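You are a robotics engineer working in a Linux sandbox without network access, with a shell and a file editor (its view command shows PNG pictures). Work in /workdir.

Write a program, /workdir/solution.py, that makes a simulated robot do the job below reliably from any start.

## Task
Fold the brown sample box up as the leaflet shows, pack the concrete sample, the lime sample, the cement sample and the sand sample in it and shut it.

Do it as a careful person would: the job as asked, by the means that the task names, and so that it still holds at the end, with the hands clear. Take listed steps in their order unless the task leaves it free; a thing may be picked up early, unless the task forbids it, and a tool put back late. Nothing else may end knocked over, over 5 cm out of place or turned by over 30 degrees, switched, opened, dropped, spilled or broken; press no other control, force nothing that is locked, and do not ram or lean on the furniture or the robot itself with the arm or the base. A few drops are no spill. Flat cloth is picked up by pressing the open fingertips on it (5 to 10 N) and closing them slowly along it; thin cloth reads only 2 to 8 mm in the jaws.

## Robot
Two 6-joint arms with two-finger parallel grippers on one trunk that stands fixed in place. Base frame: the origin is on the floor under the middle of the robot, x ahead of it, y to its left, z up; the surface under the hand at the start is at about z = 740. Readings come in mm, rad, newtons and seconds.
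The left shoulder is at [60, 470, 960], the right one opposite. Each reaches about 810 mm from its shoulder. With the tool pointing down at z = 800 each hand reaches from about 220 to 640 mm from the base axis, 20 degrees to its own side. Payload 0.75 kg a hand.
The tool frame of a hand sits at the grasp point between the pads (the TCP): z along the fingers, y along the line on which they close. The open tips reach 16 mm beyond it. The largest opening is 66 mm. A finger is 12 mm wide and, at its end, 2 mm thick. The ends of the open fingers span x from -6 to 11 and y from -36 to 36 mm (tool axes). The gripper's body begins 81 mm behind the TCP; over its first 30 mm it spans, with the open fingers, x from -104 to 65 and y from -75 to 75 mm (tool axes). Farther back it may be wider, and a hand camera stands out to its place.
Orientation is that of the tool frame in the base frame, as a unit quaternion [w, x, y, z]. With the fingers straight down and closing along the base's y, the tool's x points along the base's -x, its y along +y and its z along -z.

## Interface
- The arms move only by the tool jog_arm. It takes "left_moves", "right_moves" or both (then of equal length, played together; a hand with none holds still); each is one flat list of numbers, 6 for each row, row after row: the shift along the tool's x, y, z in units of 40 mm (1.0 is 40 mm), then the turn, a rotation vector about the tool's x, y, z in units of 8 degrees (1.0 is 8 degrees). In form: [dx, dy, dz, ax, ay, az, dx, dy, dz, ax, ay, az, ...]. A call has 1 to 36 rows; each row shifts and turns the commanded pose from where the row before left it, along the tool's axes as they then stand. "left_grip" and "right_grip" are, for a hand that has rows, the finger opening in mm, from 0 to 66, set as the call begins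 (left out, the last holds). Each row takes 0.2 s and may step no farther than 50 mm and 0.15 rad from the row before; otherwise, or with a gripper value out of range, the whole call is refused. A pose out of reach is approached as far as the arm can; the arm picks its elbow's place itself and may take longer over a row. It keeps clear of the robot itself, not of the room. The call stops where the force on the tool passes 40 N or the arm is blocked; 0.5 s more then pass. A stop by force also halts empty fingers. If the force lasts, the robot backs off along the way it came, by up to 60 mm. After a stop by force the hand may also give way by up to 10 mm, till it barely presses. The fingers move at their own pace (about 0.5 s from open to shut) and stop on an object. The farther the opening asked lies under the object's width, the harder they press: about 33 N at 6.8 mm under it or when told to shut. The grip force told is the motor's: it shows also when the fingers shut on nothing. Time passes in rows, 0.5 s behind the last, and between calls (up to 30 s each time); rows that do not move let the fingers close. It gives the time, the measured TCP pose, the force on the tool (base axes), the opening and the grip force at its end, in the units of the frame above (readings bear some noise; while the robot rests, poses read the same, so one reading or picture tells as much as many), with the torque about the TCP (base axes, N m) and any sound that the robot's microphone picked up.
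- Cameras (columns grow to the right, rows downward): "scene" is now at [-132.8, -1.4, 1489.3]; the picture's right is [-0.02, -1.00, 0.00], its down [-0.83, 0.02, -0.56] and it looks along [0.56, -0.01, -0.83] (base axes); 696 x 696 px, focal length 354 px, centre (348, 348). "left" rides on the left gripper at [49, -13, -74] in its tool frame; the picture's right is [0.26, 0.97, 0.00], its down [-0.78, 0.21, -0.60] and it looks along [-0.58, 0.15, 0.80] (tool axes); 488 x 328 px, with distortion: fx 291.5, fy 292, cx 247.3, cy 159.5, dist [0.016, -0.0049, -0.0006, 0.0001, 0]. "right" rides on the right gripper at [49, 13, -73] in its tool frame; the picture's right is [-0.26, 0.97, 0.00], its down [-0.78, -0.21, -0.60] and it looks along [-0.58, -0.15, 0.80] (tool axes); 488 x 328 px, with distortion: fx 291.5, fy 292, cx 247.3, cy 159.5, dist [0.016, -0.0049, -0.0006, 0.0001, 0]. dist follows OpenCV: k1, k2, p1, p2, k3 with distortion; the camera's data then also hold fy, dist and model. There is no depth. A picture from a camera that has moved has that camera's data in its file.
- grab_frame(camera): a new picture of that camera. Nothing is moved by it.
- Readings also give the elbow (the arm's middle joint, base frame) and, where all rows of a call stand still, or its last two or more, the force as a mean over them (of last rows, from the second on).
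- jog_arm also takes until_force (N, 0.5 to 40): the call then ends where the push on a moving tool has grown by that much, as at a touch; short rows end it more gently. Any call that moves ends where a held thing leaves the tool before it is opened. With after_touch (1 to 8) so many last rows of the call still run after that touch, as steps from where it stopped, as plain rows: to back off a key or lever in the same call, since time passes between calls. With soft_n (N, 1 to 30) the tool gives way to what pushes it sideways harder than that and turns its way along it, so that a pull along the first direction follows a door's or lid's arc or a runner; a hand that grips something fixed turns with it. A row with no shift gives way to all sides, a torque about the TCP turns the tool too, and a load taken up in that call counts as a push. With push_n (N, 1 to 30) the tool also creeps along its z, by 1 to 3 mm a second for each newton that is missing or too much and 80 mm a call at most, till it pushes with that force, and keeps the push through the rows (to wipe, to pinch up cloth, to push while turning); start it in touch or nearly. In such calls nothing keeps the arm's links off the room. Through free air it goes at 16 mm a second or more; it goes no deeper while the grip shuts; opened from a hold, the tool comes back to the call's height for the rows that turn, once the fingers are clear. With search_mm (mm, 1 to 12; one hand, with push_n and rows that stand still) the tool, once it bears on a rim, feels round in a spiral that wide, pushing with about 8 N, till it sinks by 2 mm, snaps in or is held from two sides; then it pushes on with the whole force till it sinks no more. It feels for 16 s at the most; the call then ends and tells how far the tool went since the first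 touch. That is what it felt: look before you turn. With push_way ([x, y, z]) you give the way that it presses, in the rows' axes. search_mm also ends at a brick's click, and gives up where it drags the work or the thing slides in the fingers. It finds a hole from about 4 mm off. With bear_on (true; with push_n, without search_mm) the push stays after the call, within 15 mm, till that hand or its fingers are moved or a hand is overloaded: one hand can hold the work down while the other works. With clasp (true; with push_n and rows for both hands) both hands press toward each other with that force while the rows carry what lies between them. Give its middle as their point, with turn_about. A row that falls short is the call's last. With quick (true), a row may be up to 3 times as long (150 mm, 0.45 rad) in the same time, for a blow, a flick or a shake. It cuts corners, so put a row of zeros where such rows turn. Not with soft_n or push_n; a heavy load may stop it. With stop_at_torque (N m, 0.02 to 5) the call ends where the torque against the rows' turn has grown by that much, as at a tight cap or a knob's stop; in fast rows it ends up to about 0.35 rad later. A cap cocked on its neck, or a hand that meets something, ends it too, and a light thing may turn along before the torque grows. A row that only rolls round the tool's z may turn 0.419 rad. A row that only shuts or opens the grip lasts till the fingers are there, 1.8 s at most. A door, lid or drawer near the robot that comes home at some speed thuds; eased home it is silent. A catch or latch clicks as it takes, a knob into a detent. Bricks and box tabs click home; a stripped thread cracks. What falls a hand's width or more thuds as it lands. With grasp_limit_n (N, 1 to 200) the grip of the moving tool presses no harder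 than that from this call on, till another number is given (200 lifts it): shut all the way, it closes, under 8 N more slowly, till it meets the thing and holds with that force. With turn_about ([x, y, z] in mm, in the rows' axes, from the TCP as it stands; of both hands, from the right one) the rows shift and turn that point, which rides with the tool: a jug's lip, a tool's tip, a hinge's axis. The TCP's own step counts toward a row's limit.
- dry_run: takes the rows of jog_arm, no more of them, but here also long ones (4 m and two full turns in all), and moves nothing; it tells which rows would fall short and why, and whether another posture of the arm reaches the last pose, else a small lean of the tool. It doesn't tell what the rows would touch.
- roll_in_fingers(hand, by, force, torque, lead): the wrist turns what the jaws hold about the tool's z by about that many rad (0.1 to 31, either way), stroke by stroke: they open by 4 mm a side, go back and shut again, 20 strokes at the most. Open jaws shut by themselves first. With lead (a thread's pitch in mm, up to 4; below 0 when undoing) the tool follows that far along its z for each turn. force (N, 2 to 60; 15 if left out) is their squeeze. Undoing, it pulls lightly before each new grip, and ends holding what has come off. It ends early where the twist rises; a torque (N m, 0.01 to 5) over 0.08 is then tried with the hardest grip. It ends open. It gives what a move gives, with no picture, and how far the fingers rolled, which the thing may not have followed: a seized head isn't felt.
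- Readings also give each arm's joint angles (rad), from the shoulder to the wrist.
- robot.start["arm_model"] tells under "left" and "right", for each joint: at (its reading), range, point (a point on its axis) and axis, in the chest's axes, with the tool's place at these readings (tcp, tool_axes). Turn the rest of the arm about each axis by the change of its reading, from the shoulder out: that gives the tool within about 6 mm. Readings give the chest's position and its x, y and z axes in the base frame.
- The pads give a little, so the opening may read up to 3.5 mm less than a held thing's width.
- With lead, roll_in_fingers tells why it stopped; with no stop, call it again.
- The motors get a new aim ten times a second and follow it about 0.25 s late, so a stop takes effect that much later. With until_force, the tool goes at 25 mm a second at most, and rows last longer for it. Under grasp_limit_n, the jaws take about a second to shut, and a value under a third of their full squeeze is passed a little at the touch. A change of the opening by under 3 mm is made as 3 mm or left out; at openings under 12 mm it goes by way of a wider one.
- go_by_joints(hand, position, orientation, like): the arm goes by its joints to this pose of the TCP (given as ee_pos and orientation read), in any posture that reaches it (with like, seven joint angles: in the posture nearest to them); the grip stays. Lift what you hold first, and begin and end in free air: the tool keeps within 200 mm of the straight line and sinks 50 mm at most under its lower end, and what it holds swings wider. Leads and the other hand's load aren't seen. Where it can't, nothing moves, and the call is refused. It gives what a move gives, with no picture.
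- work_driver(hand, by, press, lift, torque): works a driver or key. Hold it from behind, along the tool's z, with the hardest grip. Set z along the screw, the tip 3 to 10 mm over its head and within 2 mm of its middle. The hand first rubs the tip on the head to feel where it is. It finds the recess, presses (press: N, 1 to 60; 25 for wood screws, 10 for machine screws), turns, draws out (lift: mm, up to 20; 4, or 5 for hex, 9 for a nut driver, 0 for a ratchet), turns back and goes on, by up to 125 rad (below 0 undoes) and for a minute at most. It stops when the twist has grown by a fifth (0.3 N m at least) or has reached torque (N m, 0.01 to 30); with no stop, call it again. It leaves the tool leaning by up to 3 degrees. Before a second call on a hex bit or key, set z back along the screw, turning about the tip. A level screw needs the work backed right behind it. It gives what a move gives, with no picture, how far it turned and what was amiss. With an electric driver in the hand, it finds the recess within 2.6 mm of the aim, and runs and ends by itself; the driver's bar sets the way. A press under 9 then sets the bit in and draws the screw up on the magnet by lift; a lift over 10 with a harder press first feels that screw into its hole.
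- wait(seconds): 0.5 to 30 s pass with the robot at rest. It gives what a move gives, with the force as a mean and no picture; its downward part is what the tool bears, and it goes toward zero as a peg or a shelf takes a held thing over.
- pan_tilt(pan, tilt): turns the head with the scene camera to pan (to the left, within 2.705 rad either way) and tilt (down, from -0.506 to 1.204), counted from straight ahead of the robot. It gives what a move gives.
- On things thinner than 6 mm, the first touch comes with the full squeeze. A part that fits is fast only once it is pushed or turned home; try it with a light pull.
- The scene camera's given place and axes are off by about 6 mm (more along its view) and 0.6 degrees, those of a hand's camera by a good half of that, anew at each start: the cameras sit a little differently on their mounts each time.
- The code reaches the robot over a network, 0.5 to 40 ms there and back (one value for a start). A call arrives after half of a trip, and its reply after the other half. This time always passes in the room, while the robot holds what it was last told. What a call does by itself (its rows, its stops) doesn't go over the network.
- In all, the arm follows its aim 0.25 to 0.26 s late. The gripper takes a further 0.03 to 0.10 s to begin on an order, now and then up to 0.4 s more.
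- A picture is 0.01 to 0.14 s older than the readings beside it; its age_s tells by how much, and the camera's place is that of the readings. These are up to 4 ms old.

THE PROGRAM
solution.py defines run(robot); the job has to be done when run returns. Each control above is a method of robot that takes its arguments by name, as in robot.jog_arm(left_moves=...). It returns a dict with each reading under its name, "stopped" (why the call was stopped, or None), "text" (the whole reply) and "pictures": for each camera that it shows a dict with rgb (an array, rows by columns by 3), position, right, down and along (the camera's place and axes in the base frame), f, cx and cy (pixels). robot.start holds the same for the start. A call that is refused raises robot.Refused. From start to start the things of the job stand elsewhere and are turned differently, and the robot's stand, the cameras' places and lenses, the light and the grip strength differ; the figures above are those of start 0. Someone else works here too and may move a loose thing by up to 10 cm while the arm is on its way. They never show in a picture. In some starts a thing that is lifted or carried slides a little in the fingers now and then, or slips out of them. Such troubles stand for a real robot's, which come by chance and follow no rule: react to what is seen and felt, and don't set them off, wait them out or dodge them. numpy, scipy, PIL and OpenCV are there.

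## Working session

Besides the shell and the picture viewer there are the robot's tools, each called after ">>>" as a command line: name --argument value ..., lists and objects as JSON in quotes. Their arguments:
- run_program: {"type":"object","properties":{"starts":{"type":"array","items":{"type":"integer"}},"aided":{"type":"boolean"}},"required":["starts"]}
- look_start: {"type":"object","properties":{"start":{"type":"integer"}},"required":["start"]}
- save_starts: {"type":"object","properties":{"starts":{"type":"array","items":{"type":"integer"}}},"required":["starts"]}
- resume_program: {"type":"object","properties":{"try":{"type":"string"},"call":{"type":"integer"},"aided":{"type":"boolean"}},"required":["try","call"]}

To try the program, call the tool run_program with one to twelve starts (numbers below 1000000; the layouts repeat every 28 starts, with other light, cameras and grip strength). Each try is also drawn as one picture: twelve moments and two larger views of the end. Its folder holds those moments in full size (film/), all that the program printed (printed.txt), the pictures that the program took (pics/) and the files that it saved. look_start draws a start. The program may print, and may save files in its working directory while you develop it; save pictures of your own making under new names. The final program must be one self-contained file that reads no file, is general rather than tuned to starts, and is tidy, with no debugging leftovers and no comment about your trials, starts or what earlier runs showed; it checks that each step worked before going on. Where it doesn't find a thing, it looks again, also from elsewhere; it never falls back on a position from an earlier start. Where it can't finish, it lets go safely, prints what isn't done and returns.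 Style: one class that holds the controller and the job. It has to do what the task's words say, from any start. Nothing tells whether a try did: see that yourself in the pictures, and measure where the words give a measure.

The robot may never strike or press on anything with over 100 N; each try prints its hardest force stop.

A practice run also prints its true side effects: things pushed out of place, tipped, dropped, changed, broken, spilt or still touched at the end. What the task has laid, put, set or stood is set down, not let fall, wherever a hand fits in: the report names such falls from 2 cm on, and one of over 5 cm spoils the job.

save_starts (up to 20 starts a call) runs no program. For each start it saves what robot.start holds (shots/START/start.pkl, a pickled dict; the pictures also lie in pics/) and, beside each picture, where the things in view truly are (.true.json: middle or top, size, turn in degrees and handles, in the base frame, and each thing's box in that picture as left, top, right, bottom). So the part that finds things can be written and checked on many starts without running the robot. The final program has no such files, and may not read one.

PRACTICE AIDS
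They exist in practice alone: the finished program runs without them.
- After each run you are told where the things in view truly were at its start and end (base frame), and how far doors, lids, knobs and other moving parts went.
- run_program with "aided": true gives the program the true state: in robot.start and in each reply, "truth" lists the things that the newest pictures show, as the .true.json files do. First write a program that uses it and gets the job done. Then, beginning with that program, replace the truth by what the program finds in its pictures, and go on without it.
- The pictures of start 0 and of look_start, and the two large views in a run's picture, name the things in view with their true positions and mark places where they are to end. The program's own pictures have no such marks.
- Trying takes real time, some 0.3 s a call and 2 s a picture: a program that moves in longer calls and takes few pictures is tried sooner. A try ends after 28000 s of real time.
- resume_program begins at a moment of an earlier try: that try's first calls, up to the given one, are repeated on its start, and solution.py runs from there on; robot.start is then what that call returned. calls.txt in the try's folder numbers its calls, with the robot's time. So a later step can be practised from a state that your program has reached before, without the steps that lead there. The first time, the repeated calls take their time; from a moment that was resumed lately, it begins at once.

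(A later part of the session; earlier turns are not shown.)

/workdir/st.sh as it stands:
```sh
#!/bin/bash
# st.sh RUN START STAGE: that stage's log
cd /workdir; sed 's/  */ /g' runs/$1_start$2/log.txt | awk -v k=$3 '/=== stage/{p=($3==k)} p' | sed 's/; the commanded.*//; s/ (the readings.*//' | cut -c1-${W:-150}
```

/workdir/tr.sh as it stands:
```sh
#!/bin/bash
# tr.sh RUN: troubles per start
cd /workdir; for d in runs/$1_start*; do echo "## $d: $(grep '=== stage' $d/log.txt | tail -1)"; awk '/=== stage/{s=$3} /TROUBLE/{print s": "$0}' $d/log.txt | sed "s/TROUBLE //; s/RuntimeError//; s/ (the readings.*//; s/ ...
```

```bash
cd /workdir && cat src/c_sight.py src/f_carry.py; cat tmp/ears.py tmp/tabs.py tmp/show.py; ls runs | tail -30; nproc
```

```text
    # ---------------------------------------------------------------- sight

    @staticmethod
    def axes_of(picture):
        axes = np.column_stack([picture['right'], picture['down'], picture['along']])
        return Rotation.from_matrix(axes).as_matrix()

    def look(self, camera):
        reply = self.robot.grab_frame(camera=camera)
        self.note(reply)
        return self.view_of(camera, reply['pictures'][camera])

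    def view_of(self, camera, picture):
        """A picture made ready for measuring: undistorted, its colours set against the table's."""
        focal = np.array([picture['f'], picture.get('fy', picture['f'])])
        centre = np.array([picture['cx'], picture['cy']])
        rgb = np.asarray(picture['rgb'], np.float32)
        if 'dist' in picture:
            matrix = np.array([[focal[0], 0, centre[0]], [0, focal[1], centre[1]], [0, 0, 1]])
            rgb = cv2.undistort(rgb, matrix, np.array(picture['dist'], float))
        view = {'camera': camera, 'focal': focal, 'centre': centre,
                'q': self.read_joints(camera) if camera in HANDS else None,
                'told': (np.array(picture['position'], float), self.axes_of(picture))}
        view = self.placed(view)
        if camera not in self.table_colour:
            grid = table_grid(np.arange(330, 530, 6), np.arange(-480, 480, 6))
            colours = sample(cv2.blur(rgb, (3, 3)), project(view, grid)).reshape(-1, 3)
            colours = colours[colours[:, 1] > .72 * np.nanpercentile(colours[:, 1], 80)]
            hue = colours[:, 0] / colours[:, 2]
            self.table_colour[camera] = np.median(colours[hue < np.percentile(hue, 5) * 1.15], 0)
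        view['rgb'] = rgb = cv2.GaussianBlur(rgb, (0, 0), .7) / self.table_colour[camera]
        red, green, blue = cv2.split(cv2.blur(rgb, (3, 3)) + .01)
        other = ((green < .66) & (red < 1.2 * blue)) | (red > 1.45 * green) | (green > 1.6 * blue)
        other = cv2.dilate(other.astype(np.uint8), np.ones((3, 3) if camera == 'scene' else (7, 7)))
        view['card'] = np.where(other, np.nan, (rgb[..., 0] - rgb[..., 2]) / .35).astype(np.float32)
        return view

    def placed(self, view, arm_error=None, camera_error=None):
        """The view with its camera where it truly is."""
        camera = view['camera']
        error = self.camera_error[camera] if camera_error is None else camera_error
        eye, axes = view['told']
        if camera in HANDS:
            read_tcp, read_axes = arm_links(camera, view['q'])[:2]
            tcp, true_axes = self.true_pose(camera, view['q'], arm_error)
            change = true_axes @ read_axes.T
            eye, axes = tcp + change @ (eye - read_tcp), change @ axes
        return {**view, 'eye': eye + axes @ error[:3], 'axes': axes @ spin(error[3:])}

    @staticmethod
    def match_outline(view, frames, radius):
        """Pair points of the box's silhouette with the card's edge, sought `radius` pixels to either
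        side. Gives the points' places in RIM, the edge's pixels, its normals, and how many were sought."""
        points = on_panels(frames, RIM_PANEL, RIM[:, :3])
        pixels = project(view, points)
        index = np.flatnonzero(np.isfinite(sample(view['card'], pixels)))
        if len(index) == 0:
            return index, np.zeros((0, 2)), np.zeros((0, 2)), 0
        ahead = on_panels(frames, RIM_PANEL[index], RIM[index, :3] + RIM[index, 3:])
        pixels = pixels[index]
        normals = (project(view, ahead) - pixels) @ np.array([[0, 1], [-1, 0]])
        normals /= np.linalg.norm(normals, axis=1)[:, None] + 1e-9
        broad = np.maximum(2.5, 4 * view['focal'][0] / np.linalg.norm(points[index] - view['eye'], axis=1))
        sides = [shows_card(view, frames, pixels + normals * np.reshape(reach, (-1, 1)))
                 for reach in (-broad, -.05, .05, broad)]
        edge = (sides[0] == sides[1]) & (sides[1] != sides[2]) & (sides[2] == sides[3])
        if not edge.any():
            return index[:0], np.zeros((0, 2)), np.zeros((0, 2)), 0
        index, pixels = index[edge], pixels[edge]
        normals = normals[edge] * np.where(sides[1][edge], 1, -1)[:, None]
        steps = np.arange(-radius - 2.5, radius + 2.6, .5)
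        profile = sample(view['card'], pixels[:, None] + normals[:, None] * steps[:, None])
        drop = profile[:, :-10] + profile[:, 2:-8] - profile[:, 8:-2] - profile[:, 10:]
        steps, sought = steps[5:-5], np.isfinite(drop[:, drop.shape[1] // 2]).sum()
        best = np.nan_to_num(drop * (1 - .3 * abs(steps) / radius)).argmax(1)
        window = np.clip(best[:, None] + np.arange(11), 0, profile.shape[1] - 1)
        cut = np.take_along_axis(profile, window, 1)
        inside, outside = cut[:, :2].mean(1), cut[:, -2:].mean(1)
        found = (inside - outside > .35) & (outside < .5) & np.isfinite(cut).all(1)
        share = (cut[found] - outside[found, None]) / (inside - outside)[found, None]
        shift = steps[best[found]] + .5 * (np.clip(share, 0, 1)[:, 1:-1].sum(1) - 4.5)
        return index[found], pixels[found] + normals[found] * shift[:, None], normals[found], sought

    def fit(self, model, start, mean, spread, radii):
        """Fit the numbers x so that the box's silhouette lies on the card's edges. model(x) gives
        pairs of a view and panel frames. Returns x, its spread, and each view's share of edges met."""
        def misses(x):
            return [((project(view, on_panels(frames, RIM_PANEL[index], RIM[index, :3])) - pixels)
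                     * normals).sum(1) for (view, frames), (index, pixels, normals, _) in zip(model(x), matches)]

        def residuals(scaled):
            miss = np.concatenate(misses(mean + scaled * spread))
            soft = max(.7, radius / 6)
            return np.r_[np.sign(miss) * np.sqrt(np.log1p((miss / soft) ** 2)) * .5, scaled]

        x = np.array(start, float)
        for radius in radii:
            matches = [self.match_outline(view, frames, radius * (.4 if view['camera'] == 'scene' else 1) + 1)
                       for view, frames in model(x)]
            result = least_squares(residuals, (x - mean) / spread, max_nfev=6, ftol=1e-3)
            x = mean + result.x * spread
        doubt = spread * np.sqrt(np.diag(np.linalg.inv(result.jac.T @ result.jac)))
        return x, doubt, [(abs(miss) < 1.5).sum() / max(match[3], 30) for miss, match in zip(misses(x), matches)]

    def track(self, views, free=(), shift=4., radii=(12, 6, 3)):
        """Update the box's pose, and the angles of the folds named in `free`, from these views.
        Returns the share of the silhouette that the best of the views confirms."""
        def model(x):
            frames = panel_frames(x[:3], {**self.folds, **dict(zip(free, x[3:]))})
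            return [(view, frames) for view in views]

        start = np.r_[self.box, [self.folds.get(name, 0) for name in free]]
        x, _, shares = self.fit(model, start, start, np.r_[shift, shift, shift / 2, [10] * len(free)], radii)
        self.box = x[:3]
        self.folds.update(zip(free, x[3:]))
        return max(shares)

    def find_blank(self, view):
        """Seek the flat blank all over the table. Returns how well it was found."""
        cell = 4.
        xs, ys = np.arange(40, 880, cell), np.arange(-660, 660, cell)
        card = np.nan_to_num(np.clip(sample(view['card'], project(view, table_grid(xs, ys))), 0, 1) - .5)
        ticks = np.arange(-64, 65) * cell
        flat = np.zeros((len(ticks),) * 2, np.float32)
        for panel in PANELS.values():
            for outline in panel[3]:
                corners = (np.array(outline) - [0, 60])[:, ::-1] / cell + 64
                cv2.fillConvexPoly(flat, np.round(corners * 16).astype(np.int32), 1, shift=4)
        pattern = 2 * flat - cv2.dilate(flat, np.ones((15, 15)))
        found = []
        for yaw in range(0, 360, 4):
            turned = cv2.warpAffine(pattern, cv2.getRotationMatrix2D((64, 64), yaw, 1), flat.shape)
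            _, score, _, (j, i) = cv2.minMaxLoc(cv2.matchTemplate(card, turned, cv2.TM_CCORR))
            found.append((score, *(np.array([xs[i + 64], ys[j + 64]]) - 60 * cos_sin(yaw + 90)), yaw))
        first = max(found)
        second = max(f for f in found if abs(wrap(f[3] - first[3])) > 90)
        self.folds, tried = {}, []
        for _, x, y, yaw in (first, second):
            self.box = np.array([x, y, wrap(yaw)], float)
            tried.append((self.track([view], shift=15, radii=(15, 8, 4, 3)), tuple(self.box)))
        share, box = max(tried)
        self.box = np.array(box)
        return share

    # ---------------------------------------------------------------- the samples

    def see_samples(self, view):
        """Update the places of all samples; one that is not seen is looked for with a hand's camera."""
        for name in SAMPLES:
            place = self.find_sample(view, name)
            if place is not None:
                place = self.find_sample(view, name, place, 15)
            self.samples[name] = self.search_sample(name) if place is None else place

    def search_sample(self, name):
        for hand in HANDS:
            for x, y in ((400, 100), (450, 320), (350, 320)):
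                target = np.array([x, SIDE[hand] * y, TABLE])
                self.travel({hand: self.viewing_aim(hand, target, self.bearing(hand, target), 55, 330)}, {hand: OPEN})
                self.wait(.5)
                place = self.find_sample(self.look(hand), name, target, 180)
                if place is not None:
                    self.park(hand)
                    return place
            self.park(hand)
        raise RuntimeError(f'the {name} is not to be seen')

    @staticmethod
    def in_box_frame(pose, place):
        return (turn(UP, pose[2]).T @ np.r_[place[:2] - pose[:2], 0])[:2]

    def in_the_way(self, place, goal, margin=0):
        """Whether a sample at this place would be met by the box on its way to a pose, or by the hands there."""
        areas = [(self.box + (goal - self.box) * t, 170, -200, 320) for t in np.linspace(0, 1, 5)]
        for pose, half, front, back in areas + [(goal, 215, -255, 335), (goal, 80, -325, 335)]:
            u, v = self.in_box_frame(pose, place)
            if abs(u) < half + margin and front - margin < v < back + margin:
                return True
        return False

    def clear_space(self, goal):
        """Set aside the samples that are in the way of folding the box at this pose. Tells if there were any."""
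        self.see_samples(self.look('scene'))
        names = [name for name in SAMPLES if self.in_the_way(self.samples[name], goal)]
        for name in sorted(names, key=lambda name: -abs(self.samples[name][1])):
            self.set_aside(name, goal)
        return bool(names)

    def set_aside(self, name, goal):
        """Move a sample to the nearest free spot that is within easy reach and out of the way."""
        place = self.samples[name]
        hand = HANDS[int(place[1] < 0)]
        spots = table_grid(np.arange(max(280, self.table_edge + 50), 620, 15), SIDE[hand] * np.arange(200, 505, 15))
        spots = [spot for spot in spots.reshape(-1, 3)
                 if not self.in_the_way(spot, goal, 22) and self.leaflet_gap(spot[None])[0] > 90
                 and np.linalg.norm((spot - SHOULDER[hand])[:2]) < 550
                 and all(np.linalg.norm(spot[:2] - other[:2]) > 95 for key, other in self.samples.items() if key != name)]
        if not spots:
            raise RuntimeError(f'there is no room to set the {name} aside')
        self.carry(hand, name, min(spots, key=lambda spot: np.linalg.norm(spot[:2] - place[:2])), range(0, 360, 15))

    @staticmethod
    def grip_aim(place, bearing, lean):
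        """The aim for gripping a sample that stands on this point."""
        return place + 19 * UP, leaning(np.r_[cos_sin(bearing), 0], lean), TIP - 7 * UP, ZERO

    def plan_carry(self, hand, name, source, goal, goal_bearings):
        """The hand's lean, and its bearings for taking a sample and for setting it down."""
        others = np.array([[*place[:2], TABLE + 25, 36 if key == CONCRETE else 24]
                           for key, place in self.samples.items() if key != name])

        def cost(place, bearing, lean, width):
            aim = self.grip_aim(place, bearing, lean)
            q = self.joints_for(hand, aim)
            if q is None or abs(q[5]) > 2.7 or q[4] < .3 or self.stretch(hand, self.above(aim)) > REACH - 10:
                return np.inf
            cloud = self.hand_cloud(hand, aim, width)
            gap = min((np.linalg.norm(cloud[:, None] - others[:, :3], axis=2) - others[:, 3]).min(), self.card_gap(cloud))
            return (abs(wrap(bearing - self.bearing(hand, place))) / 10 + abs(lean) / 2 + 40 * max(abs(q[3]) - 1.2, 0)
                    + 4 * max(12 - gap, 0) + 5 * max(25 - self.clearance(hand, aim, width), 0))

        bearings = self.samples[name][2] + np.array([0, 180]) if name == CONCRETE else range(0, 360, 15)
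        plans = []
        for lean in range(-24, 49, 8):
            take = min((cost(source, bearing, lean, OPEN), bearing) for bearing in bearings)
            put = min((cost(goal, bearing, lean, 52), bearing) for bearing in goal_bearings)
            plans.append((take[0] + put[0], lean, take[1], put[1]))
        if np.isinf(min(plans)[0]):
            raise RuntimeError(f'the {name} is out of reach')
        return min(plans)[1:]

    def carry(self, hand, name, goal, goal_bearings):
        """Take a sample, carry it low, and set it down on the goal."""
        self.park(*(set(HANDS) - {hand}))
        for _ in range(3):
            expected = self.samples[name]
            lean, bearing, goal_bearing = self.plan_carry(hand, name, np.r_[expected[:2], TABLE], goal, goal_bearings)
            over = self.backed(self.grip_aim(np.r_[expected[:2], TABLE], bearing, lean), 80, 30)
            self.travel({hand: over}, {hand: OPEN})
            self.move({hand: over})
            self.wait(.5)
            place = self.find_sample(self.look(hand), name, expected, 110)
            if place is None:
                raise RuntimeError(f'the {name} is no longer where it was')
            self.samples[name] = place
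            if np.linalg.norm(place[:2] - expected[:2]) < 12:
                break
        if name == CONCRETE:
            bearing += wrap(2 * (place[2] - bearing)) / 2
        take, put = self.grip_aim(np.r_[place[:2], TABLE], bearing, lean), self.grip_aim(goal, goal_bearing, lean)
        self.move({hand: self.backed(take, 35)})
        self.settle(hand)
        self.move({hand: take}, step=10)
        self.move({hand: take}, {hand: 0}, rows=6, grasp_limit_n=20)
        width = self.reading[hand + '_width']
        if abs(width - (BLOCK[1] if name == CONCRETE else 2 * JAR_RADIUS) + 1.5) > 4.5:
            raise RuntimeError(f'the {name} is not in the fingers')
        self.in_hand = hand
        self.move({hand: self.above(take, CARRY_HEIGHT)}, step=15)
        self.trim[hand] = np.zeros(6)
        self.move({hand: self.route(hand, [put], CARRY_HEIGHT)}, step=25)
        self.settle(hand)
        if self.reading[hand + '_width'] < width - 6:
            self.in_hand = None
            raise RuntimeError(f'the {name} has slipped out')
        self.move({hand: (put[0] + 14 * UP, *put[1:])}, step=10)
        self.settle(hand)
        self.move({hand: (*put[:3], -UP)}, step=4)
        self.move({hand: self.aimed[hand]}, {hand: width + 10}, rows=3, grasp_limit_n=200)
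        self.in_hand = None
        self.move({hand: self.above(put, 80)}, step=15)
        self.samples[name] = np.r_[goal[:2], goal_bearing]

    def packed(self, name):
        u, v = self.in_box_frame(self.box, self.samples[name])
        return abs(u) < 72 and -50 < v < 50

    def pack(self):
        """Set the samples in two rows, each hand filling the row on its own side, the block first."""
        self.locate_box(view := self.clear_view())
        self.see_samples(view)
        for _ in range(len(SAMPLES) + 2):
            loose = [name for name in SAMPLES if not self.packed(name)]
            if not loose:
                return
            name = loose[0]
            hand = HANDS[int(self.samples[name][1] < self.at(0, 50, 0)[1])]
            taken = [self.in_box_frame(self.box, self.samples[key]) for key in SAMPLES if key not in loose]
            rows = (-21, 27) if name == CONCRETE else (-23, 33)
            cells = [(u * self.near_side(), v) for v in rows[::1 if hand == self.front_hand else -1] for u in (37, -40)]
            free = [cell for cell in cells if all(np.linalg.norm(other - cell) > 35 for other in taken)]
            if not free:
                raise RuntimeError(f'there is no room in the box for the {name}')
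            if np.linalg.norm(self.samples[name][:2] - SHOULDER[hand][:2]) > 620:
                self.set_aside(name, self.box)
            bearings = self.box[2] + np.arange(0, 360, 180 if name == CONCRETE else 15)
            self.carry(hand, name, self.at(*free[0], CARD), bearings)
            self.locate_box(view := self.clear_view())
            self.see_samples(view)
        raise RuntimeError('the samples do not all stand in the box')

import pickle,cv2,numpy as np,sys
G={}; exec(open('/workdir/solution.py').read(),G); globals().update({k:v for k,v in G.items() if not k.startswith('__')})
def see_ears(self, view, names):
    dark = cv2.morphologyEx(view['rgb'][..., 1], cv2.MORPH_BLACKHAT, np.ones((7, 7)))
    dark = cv2.GaussianBlur(np.minimum(dark,.2), (0, 0), 1.5)
    out=[]
    for name in names:
        top = (RIM_PANEL == list(PANELS).index(name)) & (abs(RIM[:, 0]) > 124)
        def darkness(angle):
            frames = panel_frames(self.box, {**self.folds, name: angle})
            return np.nan_to_num(sample(dark, project(view, on_panels(frames, RIM_PANEL[top], RIM[top, :3])))).mean()
        A=np.arange(0,121,4); d=np.array([darkness(a) for a in A]); out.append((A[d.argmax()],round(d.max(),3),round(d[abs(A-A[d.argmax()])>25].max(),3)))
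    return out
for st in (0,1,3,5,10,13,21,23):
    S=pickle.load(open(f'runs/055_start{st}/states.pkl','rb')); P=pickle.load(open(f'runs/055_start{st}/pics.pkl','rb'))
    for stage,kind in ((3,'front ear'),(4,'back ear')):
        s=BoxPacker.__new__(BoxPacker); s.__dict__.update(pickle.loads(S[stage][1]))
        for c,p,r,n,box,folds,T in [p for p in P if S[stage][0]<p[3]<=S[stage+1][0] and p[0]!='scene']:
            s.reading=r; s.box=box; s.folds=folds; v=s.view_of(c,p); sides=[('side',1),('side',-1)]
            s.track([v],sides)
            print(st,kind,see_ears(s,v,[(kind,1),(kind,-1)]),[round(T[f'{x} {kind}']['now']) for x in ('right','left')],[round(s.folds[x]) for x in sides],[round(T[f'{x} side']['now']) for x in ('right','left')])
import pickle,numpy as np,glob
for d in sorted(glob.glob('runs/05[5-9]_start*')):
    last=None
    for c,p,r,n,box,folds,T in pickle.load(open(d+'/pics.pkl','rb')):
        if 'inner wall' in T and T['inner wall']['now']>80:
            a=tuple(T[k]['now'] for k in ('front wall','wall top','inner wall'))
            if last is None or abs(np.subtract(a,last)).max()>1:
                A=np.radians(np.cumsum(a)); L=np.array([42.9,6.7,43.8]); print(d[5:],n,a,'tip v,z',np.round([-71.6-L@np.cos(A),1.45+L@np.sin(A)],1),[T[k]['now'] for k in ('left front ear','right front ear','left side','right side')]); last=a
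"""show.py RUN lo hi [cam]: montage of the program's pictures taken between calls lo and hi"""
import sys,pickle,cv2,numpy as np
P=[p for p in pickle.load(open(f'/workdir/runs/{sys.argv[1]}/pics.pkl','rb')) if int(sys.argv[2])<=p[3]<=int(sys.argv[3]) and (len(sys.argv)<5 or p[0] in sys.argv[4] or (sys.argv[4]=='hand' and p[0]!='scene'))]
ims=[]
for c,p,r,n,box,folds,T in P[-6:]:
    im=np.ascontiguousarray(p['rgb'][...,::-1]); im=cv2.resize(im[230:394,226:470],(488,328),interpolation=cv2.INTER_CUBIC) if c=='scene' else im.copy()
    cv2.putText(im,f'{n} {c}',(4,16),0,.5,(0,0,255),1); ims.append(im)
while len(ims)%3 and len(ims)>3: ims.append(0*ims[0])
cv2.imwrite('/workdir/tmp/m.png',np.vstack([np.hstack(ims[i:i+3]) for i in range(0,len(ims),3)])); print([p[3] for p in P])
050_start17
051_start17
052_start17
053_start17
054_start0
054_start1
054_start10
054_start13
054_start21
054_start23
054_start3
054_start5
055_start0
055_start1
055_start10
055_start13
055_start21
055_start23
055_start3
055_start5
056_start1
057_start1
058_start0
058_start10
058_start13
058_start2
058_start21
058_start23
058_start5
058_start7
2
```

```bash
cd /workdir && ./tr.sh 058 | head -70; ./st.sh 058 0 5 | grep -v "^track\|slide_box\|lift_off\|let_go" | head -70
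```

```text
## runs/058_start0: === stage 5 after call 419
1: check_fold<fold_side ('the card has sprung back too far')
1: check_fold<fold_side ('the card has sprung back too far')
4: fold_ears<<lambda> ('an ear has sprung back')
5: fold_front ('the tabs of the inner wall are not home')
5: fold_front ('the tabs of the inner wall are not home')
5: fold_front ('the tabs of the inner wall are not home')
## runs/058_start10: === stage 4 after call 254
4: fold_ears<<lambda> ('an ear has sprung back')
4: fold_ears<<lambda> ('an ear has sprung back')
4: fold_ears<<lambda> ('an ear has sprung back')
## runs/058_start13: === stage 4 after call 232
1: check_fold<fold_side ('the card has sprung back too far')
4: fold_ears<<lambda> ('an ear has sprung back')
4: fold_ears<<lambda> ('an ear has sprung back')
4: fold_ears<<lambda> ('an ear has sprung back')
## runs/058_start2: === stage 3 after call 292
1: check_fold<fold_side ('the card has sprung back too far')
3: come_down<fold_ear<fold_ears<<lambda> ('stopped in row 4 (right hand): the force on the tool passed its limit at 40 N
3: fold_ears<<lambda> ('an ear has sprung back')
3: fold_ears<<lambda> ('an ear has sprung back')
## runs/058_start21: === stage 3 after call 267
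1: check_fold<fold_side ('the card has sprung back too far')
3: come_down<fold_ear<fold_ears<<lambda> ('stopped in row 4 (right hand): the force on the tool passed its limit at 52 N
3: come_down<fold_ear<fold_ears<<lambda> ('stopped in row 4 (right hand): the force on the tool passed its limit at 46 N
3: come_down<fold_ear<fold_ears<<lambda> ('stopped in row 4 (right hand): the force on the tool passed its limit at 41 N
## runs/058_start23: === stage 4 after call 252
4: fold_ears<<lambda> ('an ear has sprung back')
4: fold_ears<<lambda> ('an ear has sprung back')
4: fold_ears<<lambda> ('an ear has sprung back')
## runs/058_start5: === stage 5 after call 430
1: check_fold<fold_side ('the card has sprung back too far')
4: fold_ears<<lambda> ('an ear has sprung back')
5: fold_front ('the finger slips off the edge of the card')
5: fold_front ('the finger slips off the edge of the card')
5: fold_front ('the finger slips off the edge of the card')
## runs/058_start7: === stage 12 after call 866
1: check_fold<fold_side ('the card has sprung back too far')
1: check_fold<fold_side ('the card has sprung back too far')
2: check_fold<fold_side ('the card has sprung back too far')
4: fold_ears<<lambda> ('an ear has sprung back')
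5: roll_front<fold_front ('stopped in row 3 (left hand): the force on the tool passed its limit at 41 N
=== stage 5 after call 419
[792] bear_down l(-2,56,2)e(-2,0,-1)w0F(0,-1,24) 
[800] crease_wall_top r(4,-168,1)e(4,0,2)F(-4,-4,11) 
[801] crease_wall_top r(2,-162,1)e(2,1,2)F(-5,-18,9) l(-2,55,2)e(-2,0,-1)w0F(-2,6,23) 
[806] crease_wall_top r(2,-142,40)e(2,9,3)F(2,-8,1) box(404,-72,0.0,t0) iw=15 wt=42 
[808] crease_wall_top r(3,-129,47)e(3,1,7)F(-7,-11,12) l(-2,56,2)e(-1,1,-1)w0F(-4,5,25) wt=61 
[809] lead r(3,-116,49)e(3,9,7)F(-5,-6,17) box(405,-72,0.0,t0) wt=77 
[810] lead r(3,-112,49)e(3,5,6)F(-3,-5,20) iw=14 wt=83 
[811] lead r(3,-105,48)e(3,6,5)F(-1,-2,20) wt=91 
[812] lead r(-8,-119,28)e(-8,-9,-15)F(2,-1,1) iw=4 wt=79 
[814] crease_wall_top r(-2,-150,77)e(-2,0,-3) l(-2,56,2)e(-2,1,-1)w0F(-4,3,25) iw=1 wt=44 fw=1 
[820] swing_edge r(4,-128,1)e(4,-6,2)F(-6,-8,9) wt=55 iw=3 
[822] swing_edge r(1,-116,0)e(1,-1,1)F(-8,-18,8) l(-2,55,1)e(-1,1,-2)w0F(-4,7,26) fw=4 wt=68 iw=2 
[826] swing_edge r(1,-105,24)e(1,-2,-3)F(2,-8,-2) box(405,-71,0.0,t0) wt=47 fw=41 
[828] raise_panel r(0,-157,20)e(0,0,0) l(-1,56,1)e(-1,2,-2)w0F(-4,3,25) wt=45 fw=21 
travel box(405,-72,0.0,t0) 
[842] swing_edge r(3,-123,1)e(3,-1,2) 
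[843] swing_edge r(2,-111,1)e(2,3,2)F(-5,-8,2) l(-1,51,1)e(-2,2,-2)w0F(-3,5,25) fw=25 wt=47 
[846] swing_edge r(0,-95,20)e(0,5,-2)F(2,-4,-6) fw=57 wt=45 
[849] raise_panel r(1,-154,19)e(1,2,-1) l(0,51,2)e(-1,1,-1)w0F(-1,0,26) fw=25 
[863] swing_edge r(3,-124,1)e(3,-4,2) 
[864] swing_edge r(4,-113,1)e(4,-1,2)F(-6,-6,6) l(-2,54,2)e(-1,1,-1)w0F(1,2,24) 
[868] swing_edge r(-1,-86,25)e(-1,4,-1)F(-3,-6,-3) box(405,-72,0.0,t1) fw=66 bw=1 FE+=85 S+=83 
[869] lead r(0,-80,28)e(0,0,-4)F(2,-4,-7) fw=75 FE+=87 
[870] lead r(-1,-79,30)e(-1,1,-2)F(8,2,-6) box(405,-72,0.0,t2) bw=2 fw=76 
[874] raise_panel r(-2,-111,86)e(-2,0,-4) l(-2,54,2)e(-1,2,-1)w0F(2,-4,22) box(405,-72,0.0,t0) bw=0 fw=39 FE+=82 
come_down wt=51 fw=36 
settle wt=49 
settle wt=47 
[883] roll_front r(0,-47,67)e(0,3,1)w54F(-5,-4,4) wt=68 iw=4 fw=76 FE+=87 
[884] roll_front r(1,-61,44)e(1,-3,-2)w50F(-5,-7,6) box(405,-71,0.0,t0) wt=70 fw=79 FE+=88 
[885] roll_front r(1,-60,45)e(1,-2,-1)w50F(-3,-6,3) wt=64 fw=83 FE+=89 
[886] roll_front r(1,-55,39)e(1,0,1)w48F(0,-5,-2) wt=68 iw=7 fw=91 FE-=98 FE+=100 S+=84 
[887] roll_front r(2,-55,34)e(2,0,3)w45F(-2,-5,3) wt=77 iw=10 FE-=99 S-=87 S+=87 
[888] roll_front r(3,-55,28)e(3,0,2)w41F(-5,-9,10) wt=89 iw=17 FE+=97 FE-=97 S-=90 S+=90 
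[890] roll_front r(4,-55,22)e(4,1,3)w37F(1,-5,8) wt=98 iw=22 FE+=92 FE-=93 
[892] roll_front r(2,-56,14)e(2,1,1)w32F(0,-4,6) box(406,-71,0.0,t0) iw=42 FE+=91 FE-=91 
[894] roll_front r(-1,-58,6)e(-1,1,-1)w28F(-3,-6,5) box(405,-71,0.0,t0) iw=54 FE-=90 FE+=90 
[897] roll_front r(-1,-60,6)e(-1,1,-1)w26 box(406,-70,0.0,t0) iw=63 fw=88 wt=94 
[898] roll_front r(-1,-61,6)e(-1,2,-2)w23 iw=66 wt=93 
[899] roll_front r(-1,-62,6)e(-1,2,-2)w19 iw=85 wt=81 
[901] roll_front r(-1,-64,6)e(-1,2,-3)w14 iw=99 wt=73 
[903] roll_front r(-2,-67,7)e(-2,1,-3)w10 box(405,-70,0.0,t0) fw=90 iw=109 wt=70 S-=89 
[904] roll_front r(-3,-68,7)e(-3,1,-3)w8 wt=71 
[906] roll_front r(-4,-67,7)e(-4,1,-3)w8F(3,5,-1) box(404,-70,-1.0,t0) 
[907] roll_front r(-4,-68,7)e(-4,1,-3)w8F(3,4,2) 
[908] roll_front r(-5,-68,7)e(-5,0,-3)w9F(0,2,0) box(403,-71,-1.0,t0) 
[910] roll_front r(-4,-72,7)e(-4,-3,-3)w24 
[911] roll_front r(0,-70,76)e(0,-1,-4)w24 
travel box(403,-70,-1.0,t0) 
[918] click_front r(1,-67,48)e(1,-1,1)w40 
[919] click_front r(0,-66,48)e(0,0,2)w40F(2,1,14) iw=108 
[920] click_front r(1,-66,48)e(1,0,2)w40F(4,2,18) 
[921] click_front r(1,-66,48)e(1,0,2)w40F(3,2,22) 
[922] click_front r(1,-66,48)e(1,0,2)w40F(4,4,27) 
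[924] click_front r(1,-66,90)e(1,0,0)w40 
[929] click_front r(41,-65,49)e(1,1,2)w40 
[930] click_front r(42,-65,49)e(2,1,3)w40F(-2,-2,13) 
[931] click_front r(42,-65,48)e(2,1,2)w40F(-2,-2,17) 
[932] click_front r(42,-65,49)e(2,1,3)w39F(5,4,23) iw=107 
[933] click_front r(41,-66,49)e(1,0,3)w39F(1,3,25) 
[935] click_front r(40,-66,88)e(0,0,-2)w40 
[940] click_front r(-40,-65,49)e(0,1,2)w40 
[941] click_front r(-39,-66,48)e(1,0,2)w40F(-3,-2,12) 
[942] click_front r(-39,-65,49)e(1,1,3)w40F(2,3,18) 
[943] click_front r(-39,-65,49)e(1,1,3)w40F(0,-1,22) 
[944] click_front r(-40,-65,48)e(0,1,2)w40F(2,3,27) 
[947] click_front r(-40,-66,89)e(0,0,-1)w40 
TROUBLE fold_front RuntimeError('the tabs of the inner wall are not home')
[973] bear_down l(0,58,1)e(1,3,-2)w0F(1,-4,22) 
```

```bash
cd /workdir && for s in 10 13 2; do echo "## $s"; ./st.sh 058 $s 5 | grep "roll_front\|click_front" | tail -26; done
```

```text
## 10
## 13
## 2
```

```bash
cd /workdir && for r in 055_start1 055_start0 055_start3 055_start5 055_start10 055_start13 055_start21 055_start23 058_start7; do echo "## $r"; sed 's/  */ /g' runs/$r/log.txt | grep "roll_front\|click_front" | grep "iw=\|wt=\|heard" | awk '/w(2[0-9]|1[0-9]|[0-9])[ F]|click_front/' | sed 's/^\[[0-9]*\] //; s/roll_front/R/; s/click_front/C/; s/box([^)]*)//' | cut -c1-120 | head -14; done
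```

```text
## 055_start1
R l(0,-59,6)e(0,2,-1)w25  iw=61 fw=88 
R l(1,-59,6)e(1,3,-2)w23 iw=65 wt=94 
R l(1,-61,6)e(1,3,-2)w20 iw=82 wt=83 
R l(1,-64,8)e(1,3,-1)w14 iw=99 wt=73 
R l(0,-66,8)e(0,2,-1)w10 iw=103 fw=90 wt=77 
R l(1,-67,7)e(1,1,-3)w9F(-8,10,4) wt=78 
R l(4,-72,6)e(4,-4,-4)w24 iw=100 wt=79 
C l(0,-66,47)e(0,0,1)w40F(2,-2,11)  wt=81 iw=98 heard: click, click
C l(0,-66,46)e(0,0,0)w40F(-3,4,16) wt=89 iw=90 
C l(0,-67,46)e(0,-1,0)w40F(-3,4,21) wt=90 iw=89 
C l(0,-67,45)e(0,-1,-1)w40F(0,1,22)  wt=92 iw=88 
## 055_start0
R r(3,-57,12)e(3,2,5)w29F(-3,-8,5)  iw=50 
R r(3,-60,11)e(3,0,4)w22  iw=61 fw=89 wt=97 FE-=90 
R r(3,-62,11)e(3,2,3)w21 iw=70 wt=90 
R r(3,-63,12)e(3,4,3)w17 iw=86 wt=80 
R r(3,-67,12)e(3,2,3)w11 iw=106 wt=70 S-=89 
R r(3,-68,12)e(3,1,2)w8 iw=109 fw=90 wt=72 
R r(-3,-71,8)e(-3,-3,-2)w24 iw=103 wt=76 
C r(-1,-65,47)e(-1,1,1)w40F(2,2,10)  wt=81 iw=98 heard: click, click
C r(-2,-65,46)e(-2,1,0)w41F(3,2,15) wt=84 iw=95 
C r(-2,-65,46)e(-2,1,0)w41F(-1,-1,17) wt=85 iw=94 
C r(-1,-64,46)e(-1,2,0)w41F(1,0,21) wt=89 iw=90 
## 055_start3
R l(2,-61,3)e(2,0,-3)w24 iw=61 
R l(2,-61,3)e(2,1,-5)w24 iw=63 wt=95 
R l(2,-63,4)e(2,1,-4)w20 iw=82 wt=83 
R l(2,-65,4)e(2,2,-5)w16  iw=93 wt=76 
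R l(2,-68,6)e(2,1,-4)w12 fw=90 iw=102 
R l(2,-69,6)e(2,-1,-4)w8 iw=101 wt=80 
R l(5,-71,6)e(5,-3,-4)w24 iw=99 
C l(-2,-66,46)e(-2,0,0)w40F(-5,5,12) wt=84 iw=95 heard: click, click
C l(-2,-67,46)e(-2,-1,0)w39F(-2,2,17)  wt=88 iw=91 
C l(-1,-67,46)e(-1,-1,0)w39F(-5,6,22) wt=92 iw=88 
## 055_start5
R r(-2,-57,4)e(-2,1,-3)w29F(-5,-8,5)  iw=53 wt=98 
R r(-2,-60,4)e(-2,0,-2)w22 iw=71 fw=88 wt=90 
R r(-2,-61,4)e(-2,1,-3)w22 iw=72 wt=89 
R r(-2,-62,4)e(-2,3,-4)w20 iw=79 wt=85 
R r(-2,-65,5)e(-2,1,-4)w15  iw=97 wt=74 
R r(-2,-68,5)e(-2,1,-4)w8  fw=90 iw=109 wt=71 
R r(-5,-73,4)e(-5,-4,-6)w24 iw=103 wt=76 
C r(1,-65,48)e(1,1,1)w40 wt=78 iw=101 
C r(1,-65,47)e(1,1,1)w40F(2,2,13) wt=81 iw=98 heard: click, click
C r(1,-65,48)e(1,1,2)w40F(6,5,16) wt=85 iw=94 
C r(0,-65,47)e(0,1,1)w40F(3,2,20) wt=89 iw=90 
## 055_start10
R l(1,-61,7)e(1,0,0)w26  iw=68 fw=88 wt=88 
R l(2,-62,5)e(2,0,-3)w22  iw=74 
R l(1,-64,4)e(1,1,-4)w19 iw=85 wt=81 
R l(1,-66,5)e(1,0,-4)w14 iw=101 fw=89 wt=72 
R l(1,-69,5)e(1,0,-4)w10 iw=100 wt=81 heard: click, click
R l(4,-72,5)e(4,-4,-5)w24 iw=98 
C l(-4,-66,47)e(-4,0,1)w40F(-2,1,15) wt=85 iw=94 
C l(-4,-67,46)e(-4,-1,0)w39F(-4,3,18) wt=90 iw=89 
## 055_start13
## 055_start21
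R r(-3,-61,3)e(-3,0,-3)w23  iw=68 wt=92 bw=0 
R r(-3,-61,3)e(-3,2,-5)w23 iw=69 wt=91 
R r(-3,-61,4)e(-3,3,-4)w21 iw=76 wt=87 
R r(-3,-63,4)e(-3,4,-5)w18 iw=86 wt=80 
R r(-2,-66,4)e(-2,2,-5)w13 fw=89 iw=103 wt=71 
R r(-2,-68,5)e(-2,1,-5)w8  iw=110 
R r(-3,-68,4)e(-3,1,-6)w9F(10,10,0) iw=109 
R r(-5,-71,4)e(-5,-2,-6)w24 wt=70 
R r(-1,-61,4)e(-1,-1,-3)w26  iw=88 S-=88 S+=88 
R r(-2,-62,4)e(-2,0,-4)w21 iw=92 wt=70 
R r(-1,-64,4)e(-1,0,-4)w16 iw=98 fw=89 wt=73 
R r(-1,-65,5)e(-1,1,-4)w15 iw=99 
R r(-1,-67,5)e(-1,1,-5)w10 iw=109 wt=70 
R r(-2,-67,5)e(-2,1,-5)w8 fw=90 wt=71 
## 055_start23
R l(-3,-56,11)e(-3,2,4)w29F(1,-8,8) iw=51 wt=98 
R l(-3,-59,10)e(-3,1,3)w25 iw=57 
R l(-3,-59,10)e(-3,3,2)w23 iw=60 fw=89 wt=97 
R l(-3,-60,11)e(-3,4,2)w22 iw=65 wt=94 
R l(-3,-64,11)e(-3,3,2)w16  iw=92 wt=77 
R l(-2,-67,10)e(-2,1,1)w8  iw=104 
R l(3,-71,7)e(3,-3,-3)w24 iw=101 wt=78 
C l(1,-66,46)e(1,0,0)w40F(0,0,9) wt=82 iw=97 heard: click, click
C l(0,-65,46)e(0,1,0)w40F(-2,2,14) wt=86 iw=93 
C l(1,-66,46)e(1,0,0)w40F(1,-1,18) wt=88 iw=91 
C l(0,-66,46)e(0,0,0)w40F(-3,3,23) wt=90 iw=90 
## 058_start7
R l(-2,-57,13)e(-2,2,6)w29F(5,-7,6) iw=46 
R l(-3,-59,10)e(-3,1,3)w24  iw=56 
R l(-2,-60,10)e(-2,3,2)w23 iw=58 FE-=90 
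R l(-1,-61,10)e(-1,4,2)w21 iw=61 fw=88 wt=97 
R l(-2,-61,10)e(-2,5,1)w21  iw=65 wt=94 
R l(-2,-61,11)e(-2,7,1)w20  iw=68 wt=92 
R l(-1,-62,11)e(-1,6,1)w20 iw=71 wt=90 
R l(-1,-65,12)e(-1,4,2)w14  iw=96 wt=74 
R l(0,-64,12)e(0,4,2)w13 iw=99 wt=73 
R l(0,-66,11)e(0,2,1)w10 iw=110 fw=90 wt=70 S+=88 S-=88 
R l(0,-67,11)e(0,2,1)w8 iw=100 wt=80 heard: click, click
R l(2,-70,0)e(2,-1,-10)w24 iw=98 
```

```bash
cd /workdir && python3 tmp/tabs.py | cut -c1-150 | grep "058\|start21" | head -30; ./st.sh 058 0 5 | grep -v "^track\|slide_box\|lift_off\|let_go" | tail -n +70 | grep "iw=\|TROUBLE\|wt=" | head -20; sed 's/  */ /g' runs/055_start21/log.txt | awk '/=== stage 5/{p=1} p' | grep "iw=\|TROUBLE\|wt=\|stage" | tail -n +22 | cut -c1-130 | head -50
```

```text
055_start21 466 (89.5, 75.1, 103.6) tip v,z [-64.1   2.3] [89.5, 89.5, 88.3, 88.3]
055_start21 480 (89.3, 86.6, 92.5) tip v,z [-64.2   1. ] [89.5, 89.5, 88.9, 88.9]
058_start0 541 (89.5, 70.3, 106.0) tip v,z [-62.5   3. ] [89.5, 89.5, 88.8, 89.7]
058_start0 588 (89.3, 70.3, 104.4) tip v,z [-61.3   3.1] [89.5, 89.6, 88.4, 89.4]
058_start7 554 (89.4, 80.6, 98.3) tip v,z [-64.2   1.7] [89.5, 89.5, 88.6, 88.6]
058_start7 862 (89.4, 82.0, 96.9) tip v,z [-64.1   1.6] [89.5, 89.5, 88.6, 89.9]
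come_down iw=106 
[995] click_front r(41,-68,48)e(1,-2,2)w39F(3,3,22) iw=105 
TROUBLE fold_front RuntimeError('the tabs of the inner wall are not home')
travel iw=64 wt=54 S-=86 fw=52 S+=88 
[1044] click_front r(0,-65,48)e(0,1,2)w40F(-1,1,11) wt=56 S-=88 
[1046] click_front r(0,-66,48)e(0,0,2)w40F(3,4,18) wt=58 S+=89 
[1049] click_front r(1,-65,91)e(1,1,1)w40 box(399,-62,-1.0,t0) wt=56 fw=48 S-=87 S+=88 
[1056] click_front r(39,-65,47)e(-1,1,1)w40F(-1,1,20) iw=64 wt=57 S+=89 
[1060] click_front r(39,-67,89)e(-1,-1,-1)w40 iw=64 wt=56 fw=46 S-=86 S+=88 
[1067] click_front r(-38,-66,48)e(2,0,2)w39F(2,2,16) iw=65 S-=88 
[1069] click_front r(-38,-67,47)e(2,-1,1)w39F(5,6,21) iw=66 S-=89 S+=89 
[1071] click_front r(-38,-67,90)e(2,-1,0)w40 box(399,-62,-1.0,t0) iw=64 fw=44 S-=86 S+=88 
TROUBLE fold_front RuntimeError('the tabs of the inner wall are not home')
[612] roll_front r(-3,-61,3)e(-3,2,-5)w23 iw=69 wt=91 
[613] roll_front r(-3,-61,4)e(-3,3,-4)w21 iw=76 wt=87 
[614] roll_front r(-3,-63,4)e(-3,4,-5)w18 iw=86 wt=80 
[616] roll_front r(-2,-66,4)e(-2,2,-5)w13 fw=89 iw=103 wt=71 
[617] roll_front r(-2,-68,5)e(-2,1,-5)w8 box(425,-49,2.0,t0) iw=110 
[621] roll_front r(-3,-68,4)e(-3,1,-6)w9F(10,10,0) iw=109 
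[622] roll_front r(-5,-71,4)e(-5,-2,-6)w24 wt=70 
[626] lift_off l(-2,62,26)e(-3,2,-2)w0 box(421,-43,2.0,t0) iw=63 wt=54 fw=52 FE+=85 FE-=87 S+=87 S-=86 
TROUBLE fold_front RuntimeError('the inner wall has sprung out')
[669] roll_front r(-1,-48,67)e(-1,2,1)w55F(-5,-5,4) box(401,-68,2.0,t0) wt=53 iw=60 fw=68 FE-=89 FE+=86 S+=85 
[675] roll_front r(2,-56,22)e(2,0,3)w36F(-6,-10,6) wt=60 iw=68 fw=90 FE+=94 FE-=94 
[676] roll_front r(3,-57,14)e(3,0,2)w33F(-5,-11,6) iw=76 fw=88 wt=67 FE+=90 FE-=90 S+=87 S-=87 
[678] roll_front r(1,-58,6)e(1,1,-1)w30F(-2,-8,-1) box(401,-67,2.0,t0) iw=80 wt=69 
[682] roll_front r(-1,-61,4)e(-1,-1,-3)w26 box(402,-67,2.0,t0) iw=88 S-=88 S+=88 
[682] roll_front r(-2,-62,4)e(-2,0,-4)w21 iw=92 wt=70 
[685] roll_front r(-1,-64,4)e(-1,0,-4)w16 iw=98 fw=89 wt=73 
[686] roll_front r(-1,-65,5)e(-1,1,-4)w15 iw=99 
[687] roll_front r(-1,-67,5)e(-1,1,-5)w10 iw=109 wt=70 
[688] roll_front r(-2,-67,5)e(-2,1,-5)w8 fw=90 wt=71 
[693] roll_front r(-4,-73,4)e(-4,-5,-6)w24 wt=70 
[697] lift_off l(4,56,37)e(4,-2,9)w0 box(399,-63,1.0,t0) iw=64 wt=54 fw=52 FE+=85 FE-=87 S+=87 S-=86 
TROUBLE fold_front RuntimeError('the inner wall has sprung out')
[722] roll_front r(1,-48,69)e(1,2,3)w54F(-5,-6,4) box(399,-62,1.0,t0) iw=61 fw=73 FE+=87 S+=86 
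[728] roll_front r(2,-56,22)e(2,0,2)w38F(-6,-10,6) wt=58 iw=67 FE-=94 
[730] roll_front r(2,-58,12)e(2,-1,0)w34F(-4,-10,4) iw=77 fw=87 wt=66 FE+=89 FE-=89 S+=87 S-=87 
[731] roll_front r(1,-59,7)e(1,-1,0)w29F(-4,-11,6) iw=81 wt=70 
[733] roll_front r(1,-62,3)e(1,-2,-4)w24 iw=87 fw=88 wt=71 
[734] roll_front r(0,-63,3)e(0,-1,-4)w21 iw=92 
[735] roll_front r(0,-65,4)e(0,-1,-4)w16 iw=98 fw=89 wt=72 
[736] roll_front r(0,-67,5)e(0,0,-4)w15 box(399,-62,1.0,t1) iw=100 S-=88 
[737] roll_front r(0,-68,5)e(0,0,-5)w10 iw=108 wt=70 
[738] roll_front r(0,-68,5)e(0,0,-5)w8 fw=90 iw=110 
[739] roll_front r(-2,-69,4)e(-2,-1,-6)w8F(7,7,0) box(398,-62,1.0,t0) wt=71 S+=88 
[743] roll_front r(-4,-72,4)e(-4,-3,-6)w24 iw=105 wt=74 
[747] lift_off l(2,56,35)e(3,-1,7)w0 box(395,-58,0.0,t0) wt=75 iw=104 
=== stage 6 after call 466
[762] click_front r(1,-65,47)e(1,1,1)w40F(1,1,9) wt=81 iw=98 heard: click, click
[765] click_front r(1,-65,47)e(1,1,1)w39F(6,4,23) wt=85 iw=94 
[767] click_front r(0,-65,90)e(0,1,0)w40 box(394,-60,0.0,t0) wt=87 iw=92 S-=89 
=== stage 7 after call 478
=== stage 8 after call 528
=== stage 9 after call 565
TROUBLE check_folds < fold_flap RuntimeError('the card has sprung back too far')
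TROUBLE lift_edge < <genexpr> < raise_panel < fold_flap RuntimeError('stopped in row 9 (right hand): the force on the tool passed 
=== stage 10 after call 757
=== stage 11 after call 790
TROUBLE locate_box < pack RuntimeError('the box is not where it can be made out')
TROUBLE locate_box < pack RuntimeError('the box is not where it can be made out')
```

```bash
cd /workdir && for s in 2 10; do echo "## $s"; ./st.sh 058 $s 1 | grep -v "^track \['scene'\] [01]\.[0-9]* \[[^]]*\] *$" | grep -v "slide_box\|lift_off\|let_go\|carry" | sed 's/^\[[0-9]*\] //' | cut -c1-125 | tail -n 48; done
```

```text
## 2
=== stage 1 after call 61
bear_down l(51,14,1)e(1,4,-2)w0F(4,-5,18) box(401,-66,3.0,t0) 
swing_edge r(-139,2,3)e(2,2,4)F(-3,-5,11) 
swing_edge r(-134,1,3)e(2,1,4)F(-19,-8,11) l(52,15,1)e(2,6,-2)w0F(6,-2,17) box(402,-64,3.0,t0) 
swing_edge r(-123,-1,28)e(-1,-1,-2)F(-14,-1,-1) box(406,-63,4.0,t0) S-=34 
raise_panel r(-143,0,47)e(0,0,-1) l(55,18,1)e(5,8,-2)w0F(1,-2,21) S-=13 
track ['right'] 0.89 [401.6 -62.6 4.4] ('side', -1)=34 
swing_edge r(-133,0,10)e(1,0,-1) S-=6 
swing_edge r(-119,0,12)e(6,0,1)F(-3,-5,2) l(51,15,0)e(4,8,-3)w0F(1,2,17) box(405,-63,4.0,t0) S-=10 
swing_edge r(-90,-8,27)e(18,-8,2)F(-1,-1,-3) 
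lead r(-96,-2,30)e(5,-2,-1)F(4,7,-4) 
lead r(-88,-2,33)e(5,-2,0)F(5,7,-4) 
lead r(-82,-4,32)e(3,-4,0)F(0,0,-1) 
lead r(-78,-2,28)e(0,-2,-2)F(-2,-2,2) 
lead r(-75,1,23)e(-4,1,-2)F(0,0,2) 
lead r(-73,2,20)e(-5,2,-1)F(1,1,2) 
lead r(-69,-1,19)e(-1,-1,-2)F(-4,-5,2) 
wait30 
raise_panel r(-131,-1,87)e(0,-1,-3) l(50,15,0)e(3,9,-3)w0F(-2,4,22) 
track ['scene', 'right'] 1.01 [398.5 -57. 4.2] ('side', -1)=12 
TROUBLE check_fold < fold_side RuntimeError('the card has sprung back too far')
track ['scene'] 1.00 [398.1 -56.4 4.1] ('side', -1)=13 
bear_down l(52,14,0)e(2,4,-2)w0F(1,-4,17) 
settle box(402,-57,4.0,t0) 
swing_edge r(-141,-2,3)e(0,-2,4) 
swing_edge r(-133,1,3)e(-1,1,4)F(-8,-7,7) l(51,14,0)e(1,5,-3)w0F(7,-6,16) 
swing_edge r(-126,1,21)e(-7,1,-1)F(-10,-1,-2) S-=35 
raise_panel r(-143,-3,49)e(1,-3,1) l(50,15,0)e(0,6,-3)w0F(-1,-1,20) box(401,-57,5.0,t0) S-=14 
track ['right'] 0.99 [397.9 -55.9 4.6] ('side', -1)=17 
swing_edge r(-138,-2,3)e(1,-2,4) 
swing_edge r(-136,0,4)e(-6,0,5)F(-12,-11,14) l(51,15,0)e(1,6,-3)w0F(5,-2,20) 
swing_edge r(-107,1,26)e(2,1,1)F(-6,1,-3) box(401,-56,5.0,t0) S-=63 
lead r(-100,-1,28)e(2,-1,-3)F(-3,6,-7) box(401,-57,5.0,t0) S-=76 
lead r(-92,-3,31)e(2,-3,-2)F(-2,9,-5) box(402,-57,5.0,t0) S-=94 
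lead r(-79,-3,35)e(6,-3,3)F(-5,-1,-1) S-=116 
lead r(-71,-4,32)e(7,-4,2)F(-2,3,4) S-=131 
lead r(-68,-4,28)e(3,-4,3)F(-3,-1,12) S-=138 BE-=-5 FE-=-5 
lead r(-66,-4,25)e(2,-4,4)F(-4,-5,20) S-=144 BE-=-19 FE-=-19 
lead r(-63,-4,23)e(4,-4,2)F(-5,-7,22) box(402,-56,5.0,t0) S-=148 BE-=-31 FE-=-31 
wait30 box(401,-56,5.0,t0) S-=159 FE-=-72 BE-=-72 
raise_panel r(-129,0,88)e(1,0,-2) l(50,16,-1)e(0,7,-4)w0F(2,-3,22) S-=95 BE-=-41 FE-=-41 
track ['scene', 'right'] 0.98 [394.6 -49.7 4.6] ('side', -1)=94 
## 10
=== stage 1 after call 60
bear_down r(-54,11,4)e(-4,1,1)w0F(-6,-8,20) box(421,74,-178.0,t0) 
travel box(421,73,-178.0,t0) 
swing_edge l(141,0,0)e(-1,0,1)F(-1,1,2) 
swing_edge l(131,-4,0)e(-4,-4,1)F(14,-6,2) r(-56,14,5)e(-5,6,2)w0F(-5,-2,19) box(423,71,-179.0,t0) 
swing_edge l(119,-4,29)e(-4,-4,-1)F(12,-1,-1) S+=43 
raise_panel l(146,-3,45)e(3,-3,-3) r(-56,15,3)e(-5,6,1)w0F(-4,-6,21) S+=17 
track ['left'] 0.92 [ 425.3 67.1 -179.8] ('side', 1)=35 
swing_edge l(133,1,11)e(0,1,0) box(423,70,-179.0,t0) 
swing_edge l(133,1,11)e(8,1,-1)F(11,-8,4) r(-52,12,4)e(-5,6,1)w0F(-7,-6,20) 
swing_edge l(121,6,25)e(14,6,-1)F(12,-3,1) box(424,69,-179.0,t0) S+=44 
lead l(89,-2,32)e(-12,-2,1)F(2,9,-6) S+=96 
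lead l(83,-6,33)e(-11,-6,0)F(-2,10,-4) S+=106 
lead l(78,-7,33)e(-8,-7,1)F(0,7,-2) S+=115 
lead l(72,-6,30)e(-6,-6,1)F(6,-5,4) S+=125 
lead l(67,-6,25)e(-4,-6,0)F(3,-2,9) S+=136 FE+=-2 BE+=-2 
lead l(66,-3,23)e(-2,-3,2)F(2,-6,15) S+=140 FE+=-10 BE+=-10 
lead l(65,-4,21)e(-3,-4,0)F(4,-9,16) S+=144 FE+=-19 BE+=-19 
wait30 box(424,68,-178.0,t0) S+=148 FE+=-32 BE+=-32 
raise_panel l(128,-3,83)e(-2,-3,-7) r(-53,14,5)e(-6,8,2)w0F(-1,-2,23) S+=88 FE+=-16 BE+=-16 
track ['scene', 'left'] 0.97 [ 423.7 60.9 -179.3] ('side', 1)=90 
```

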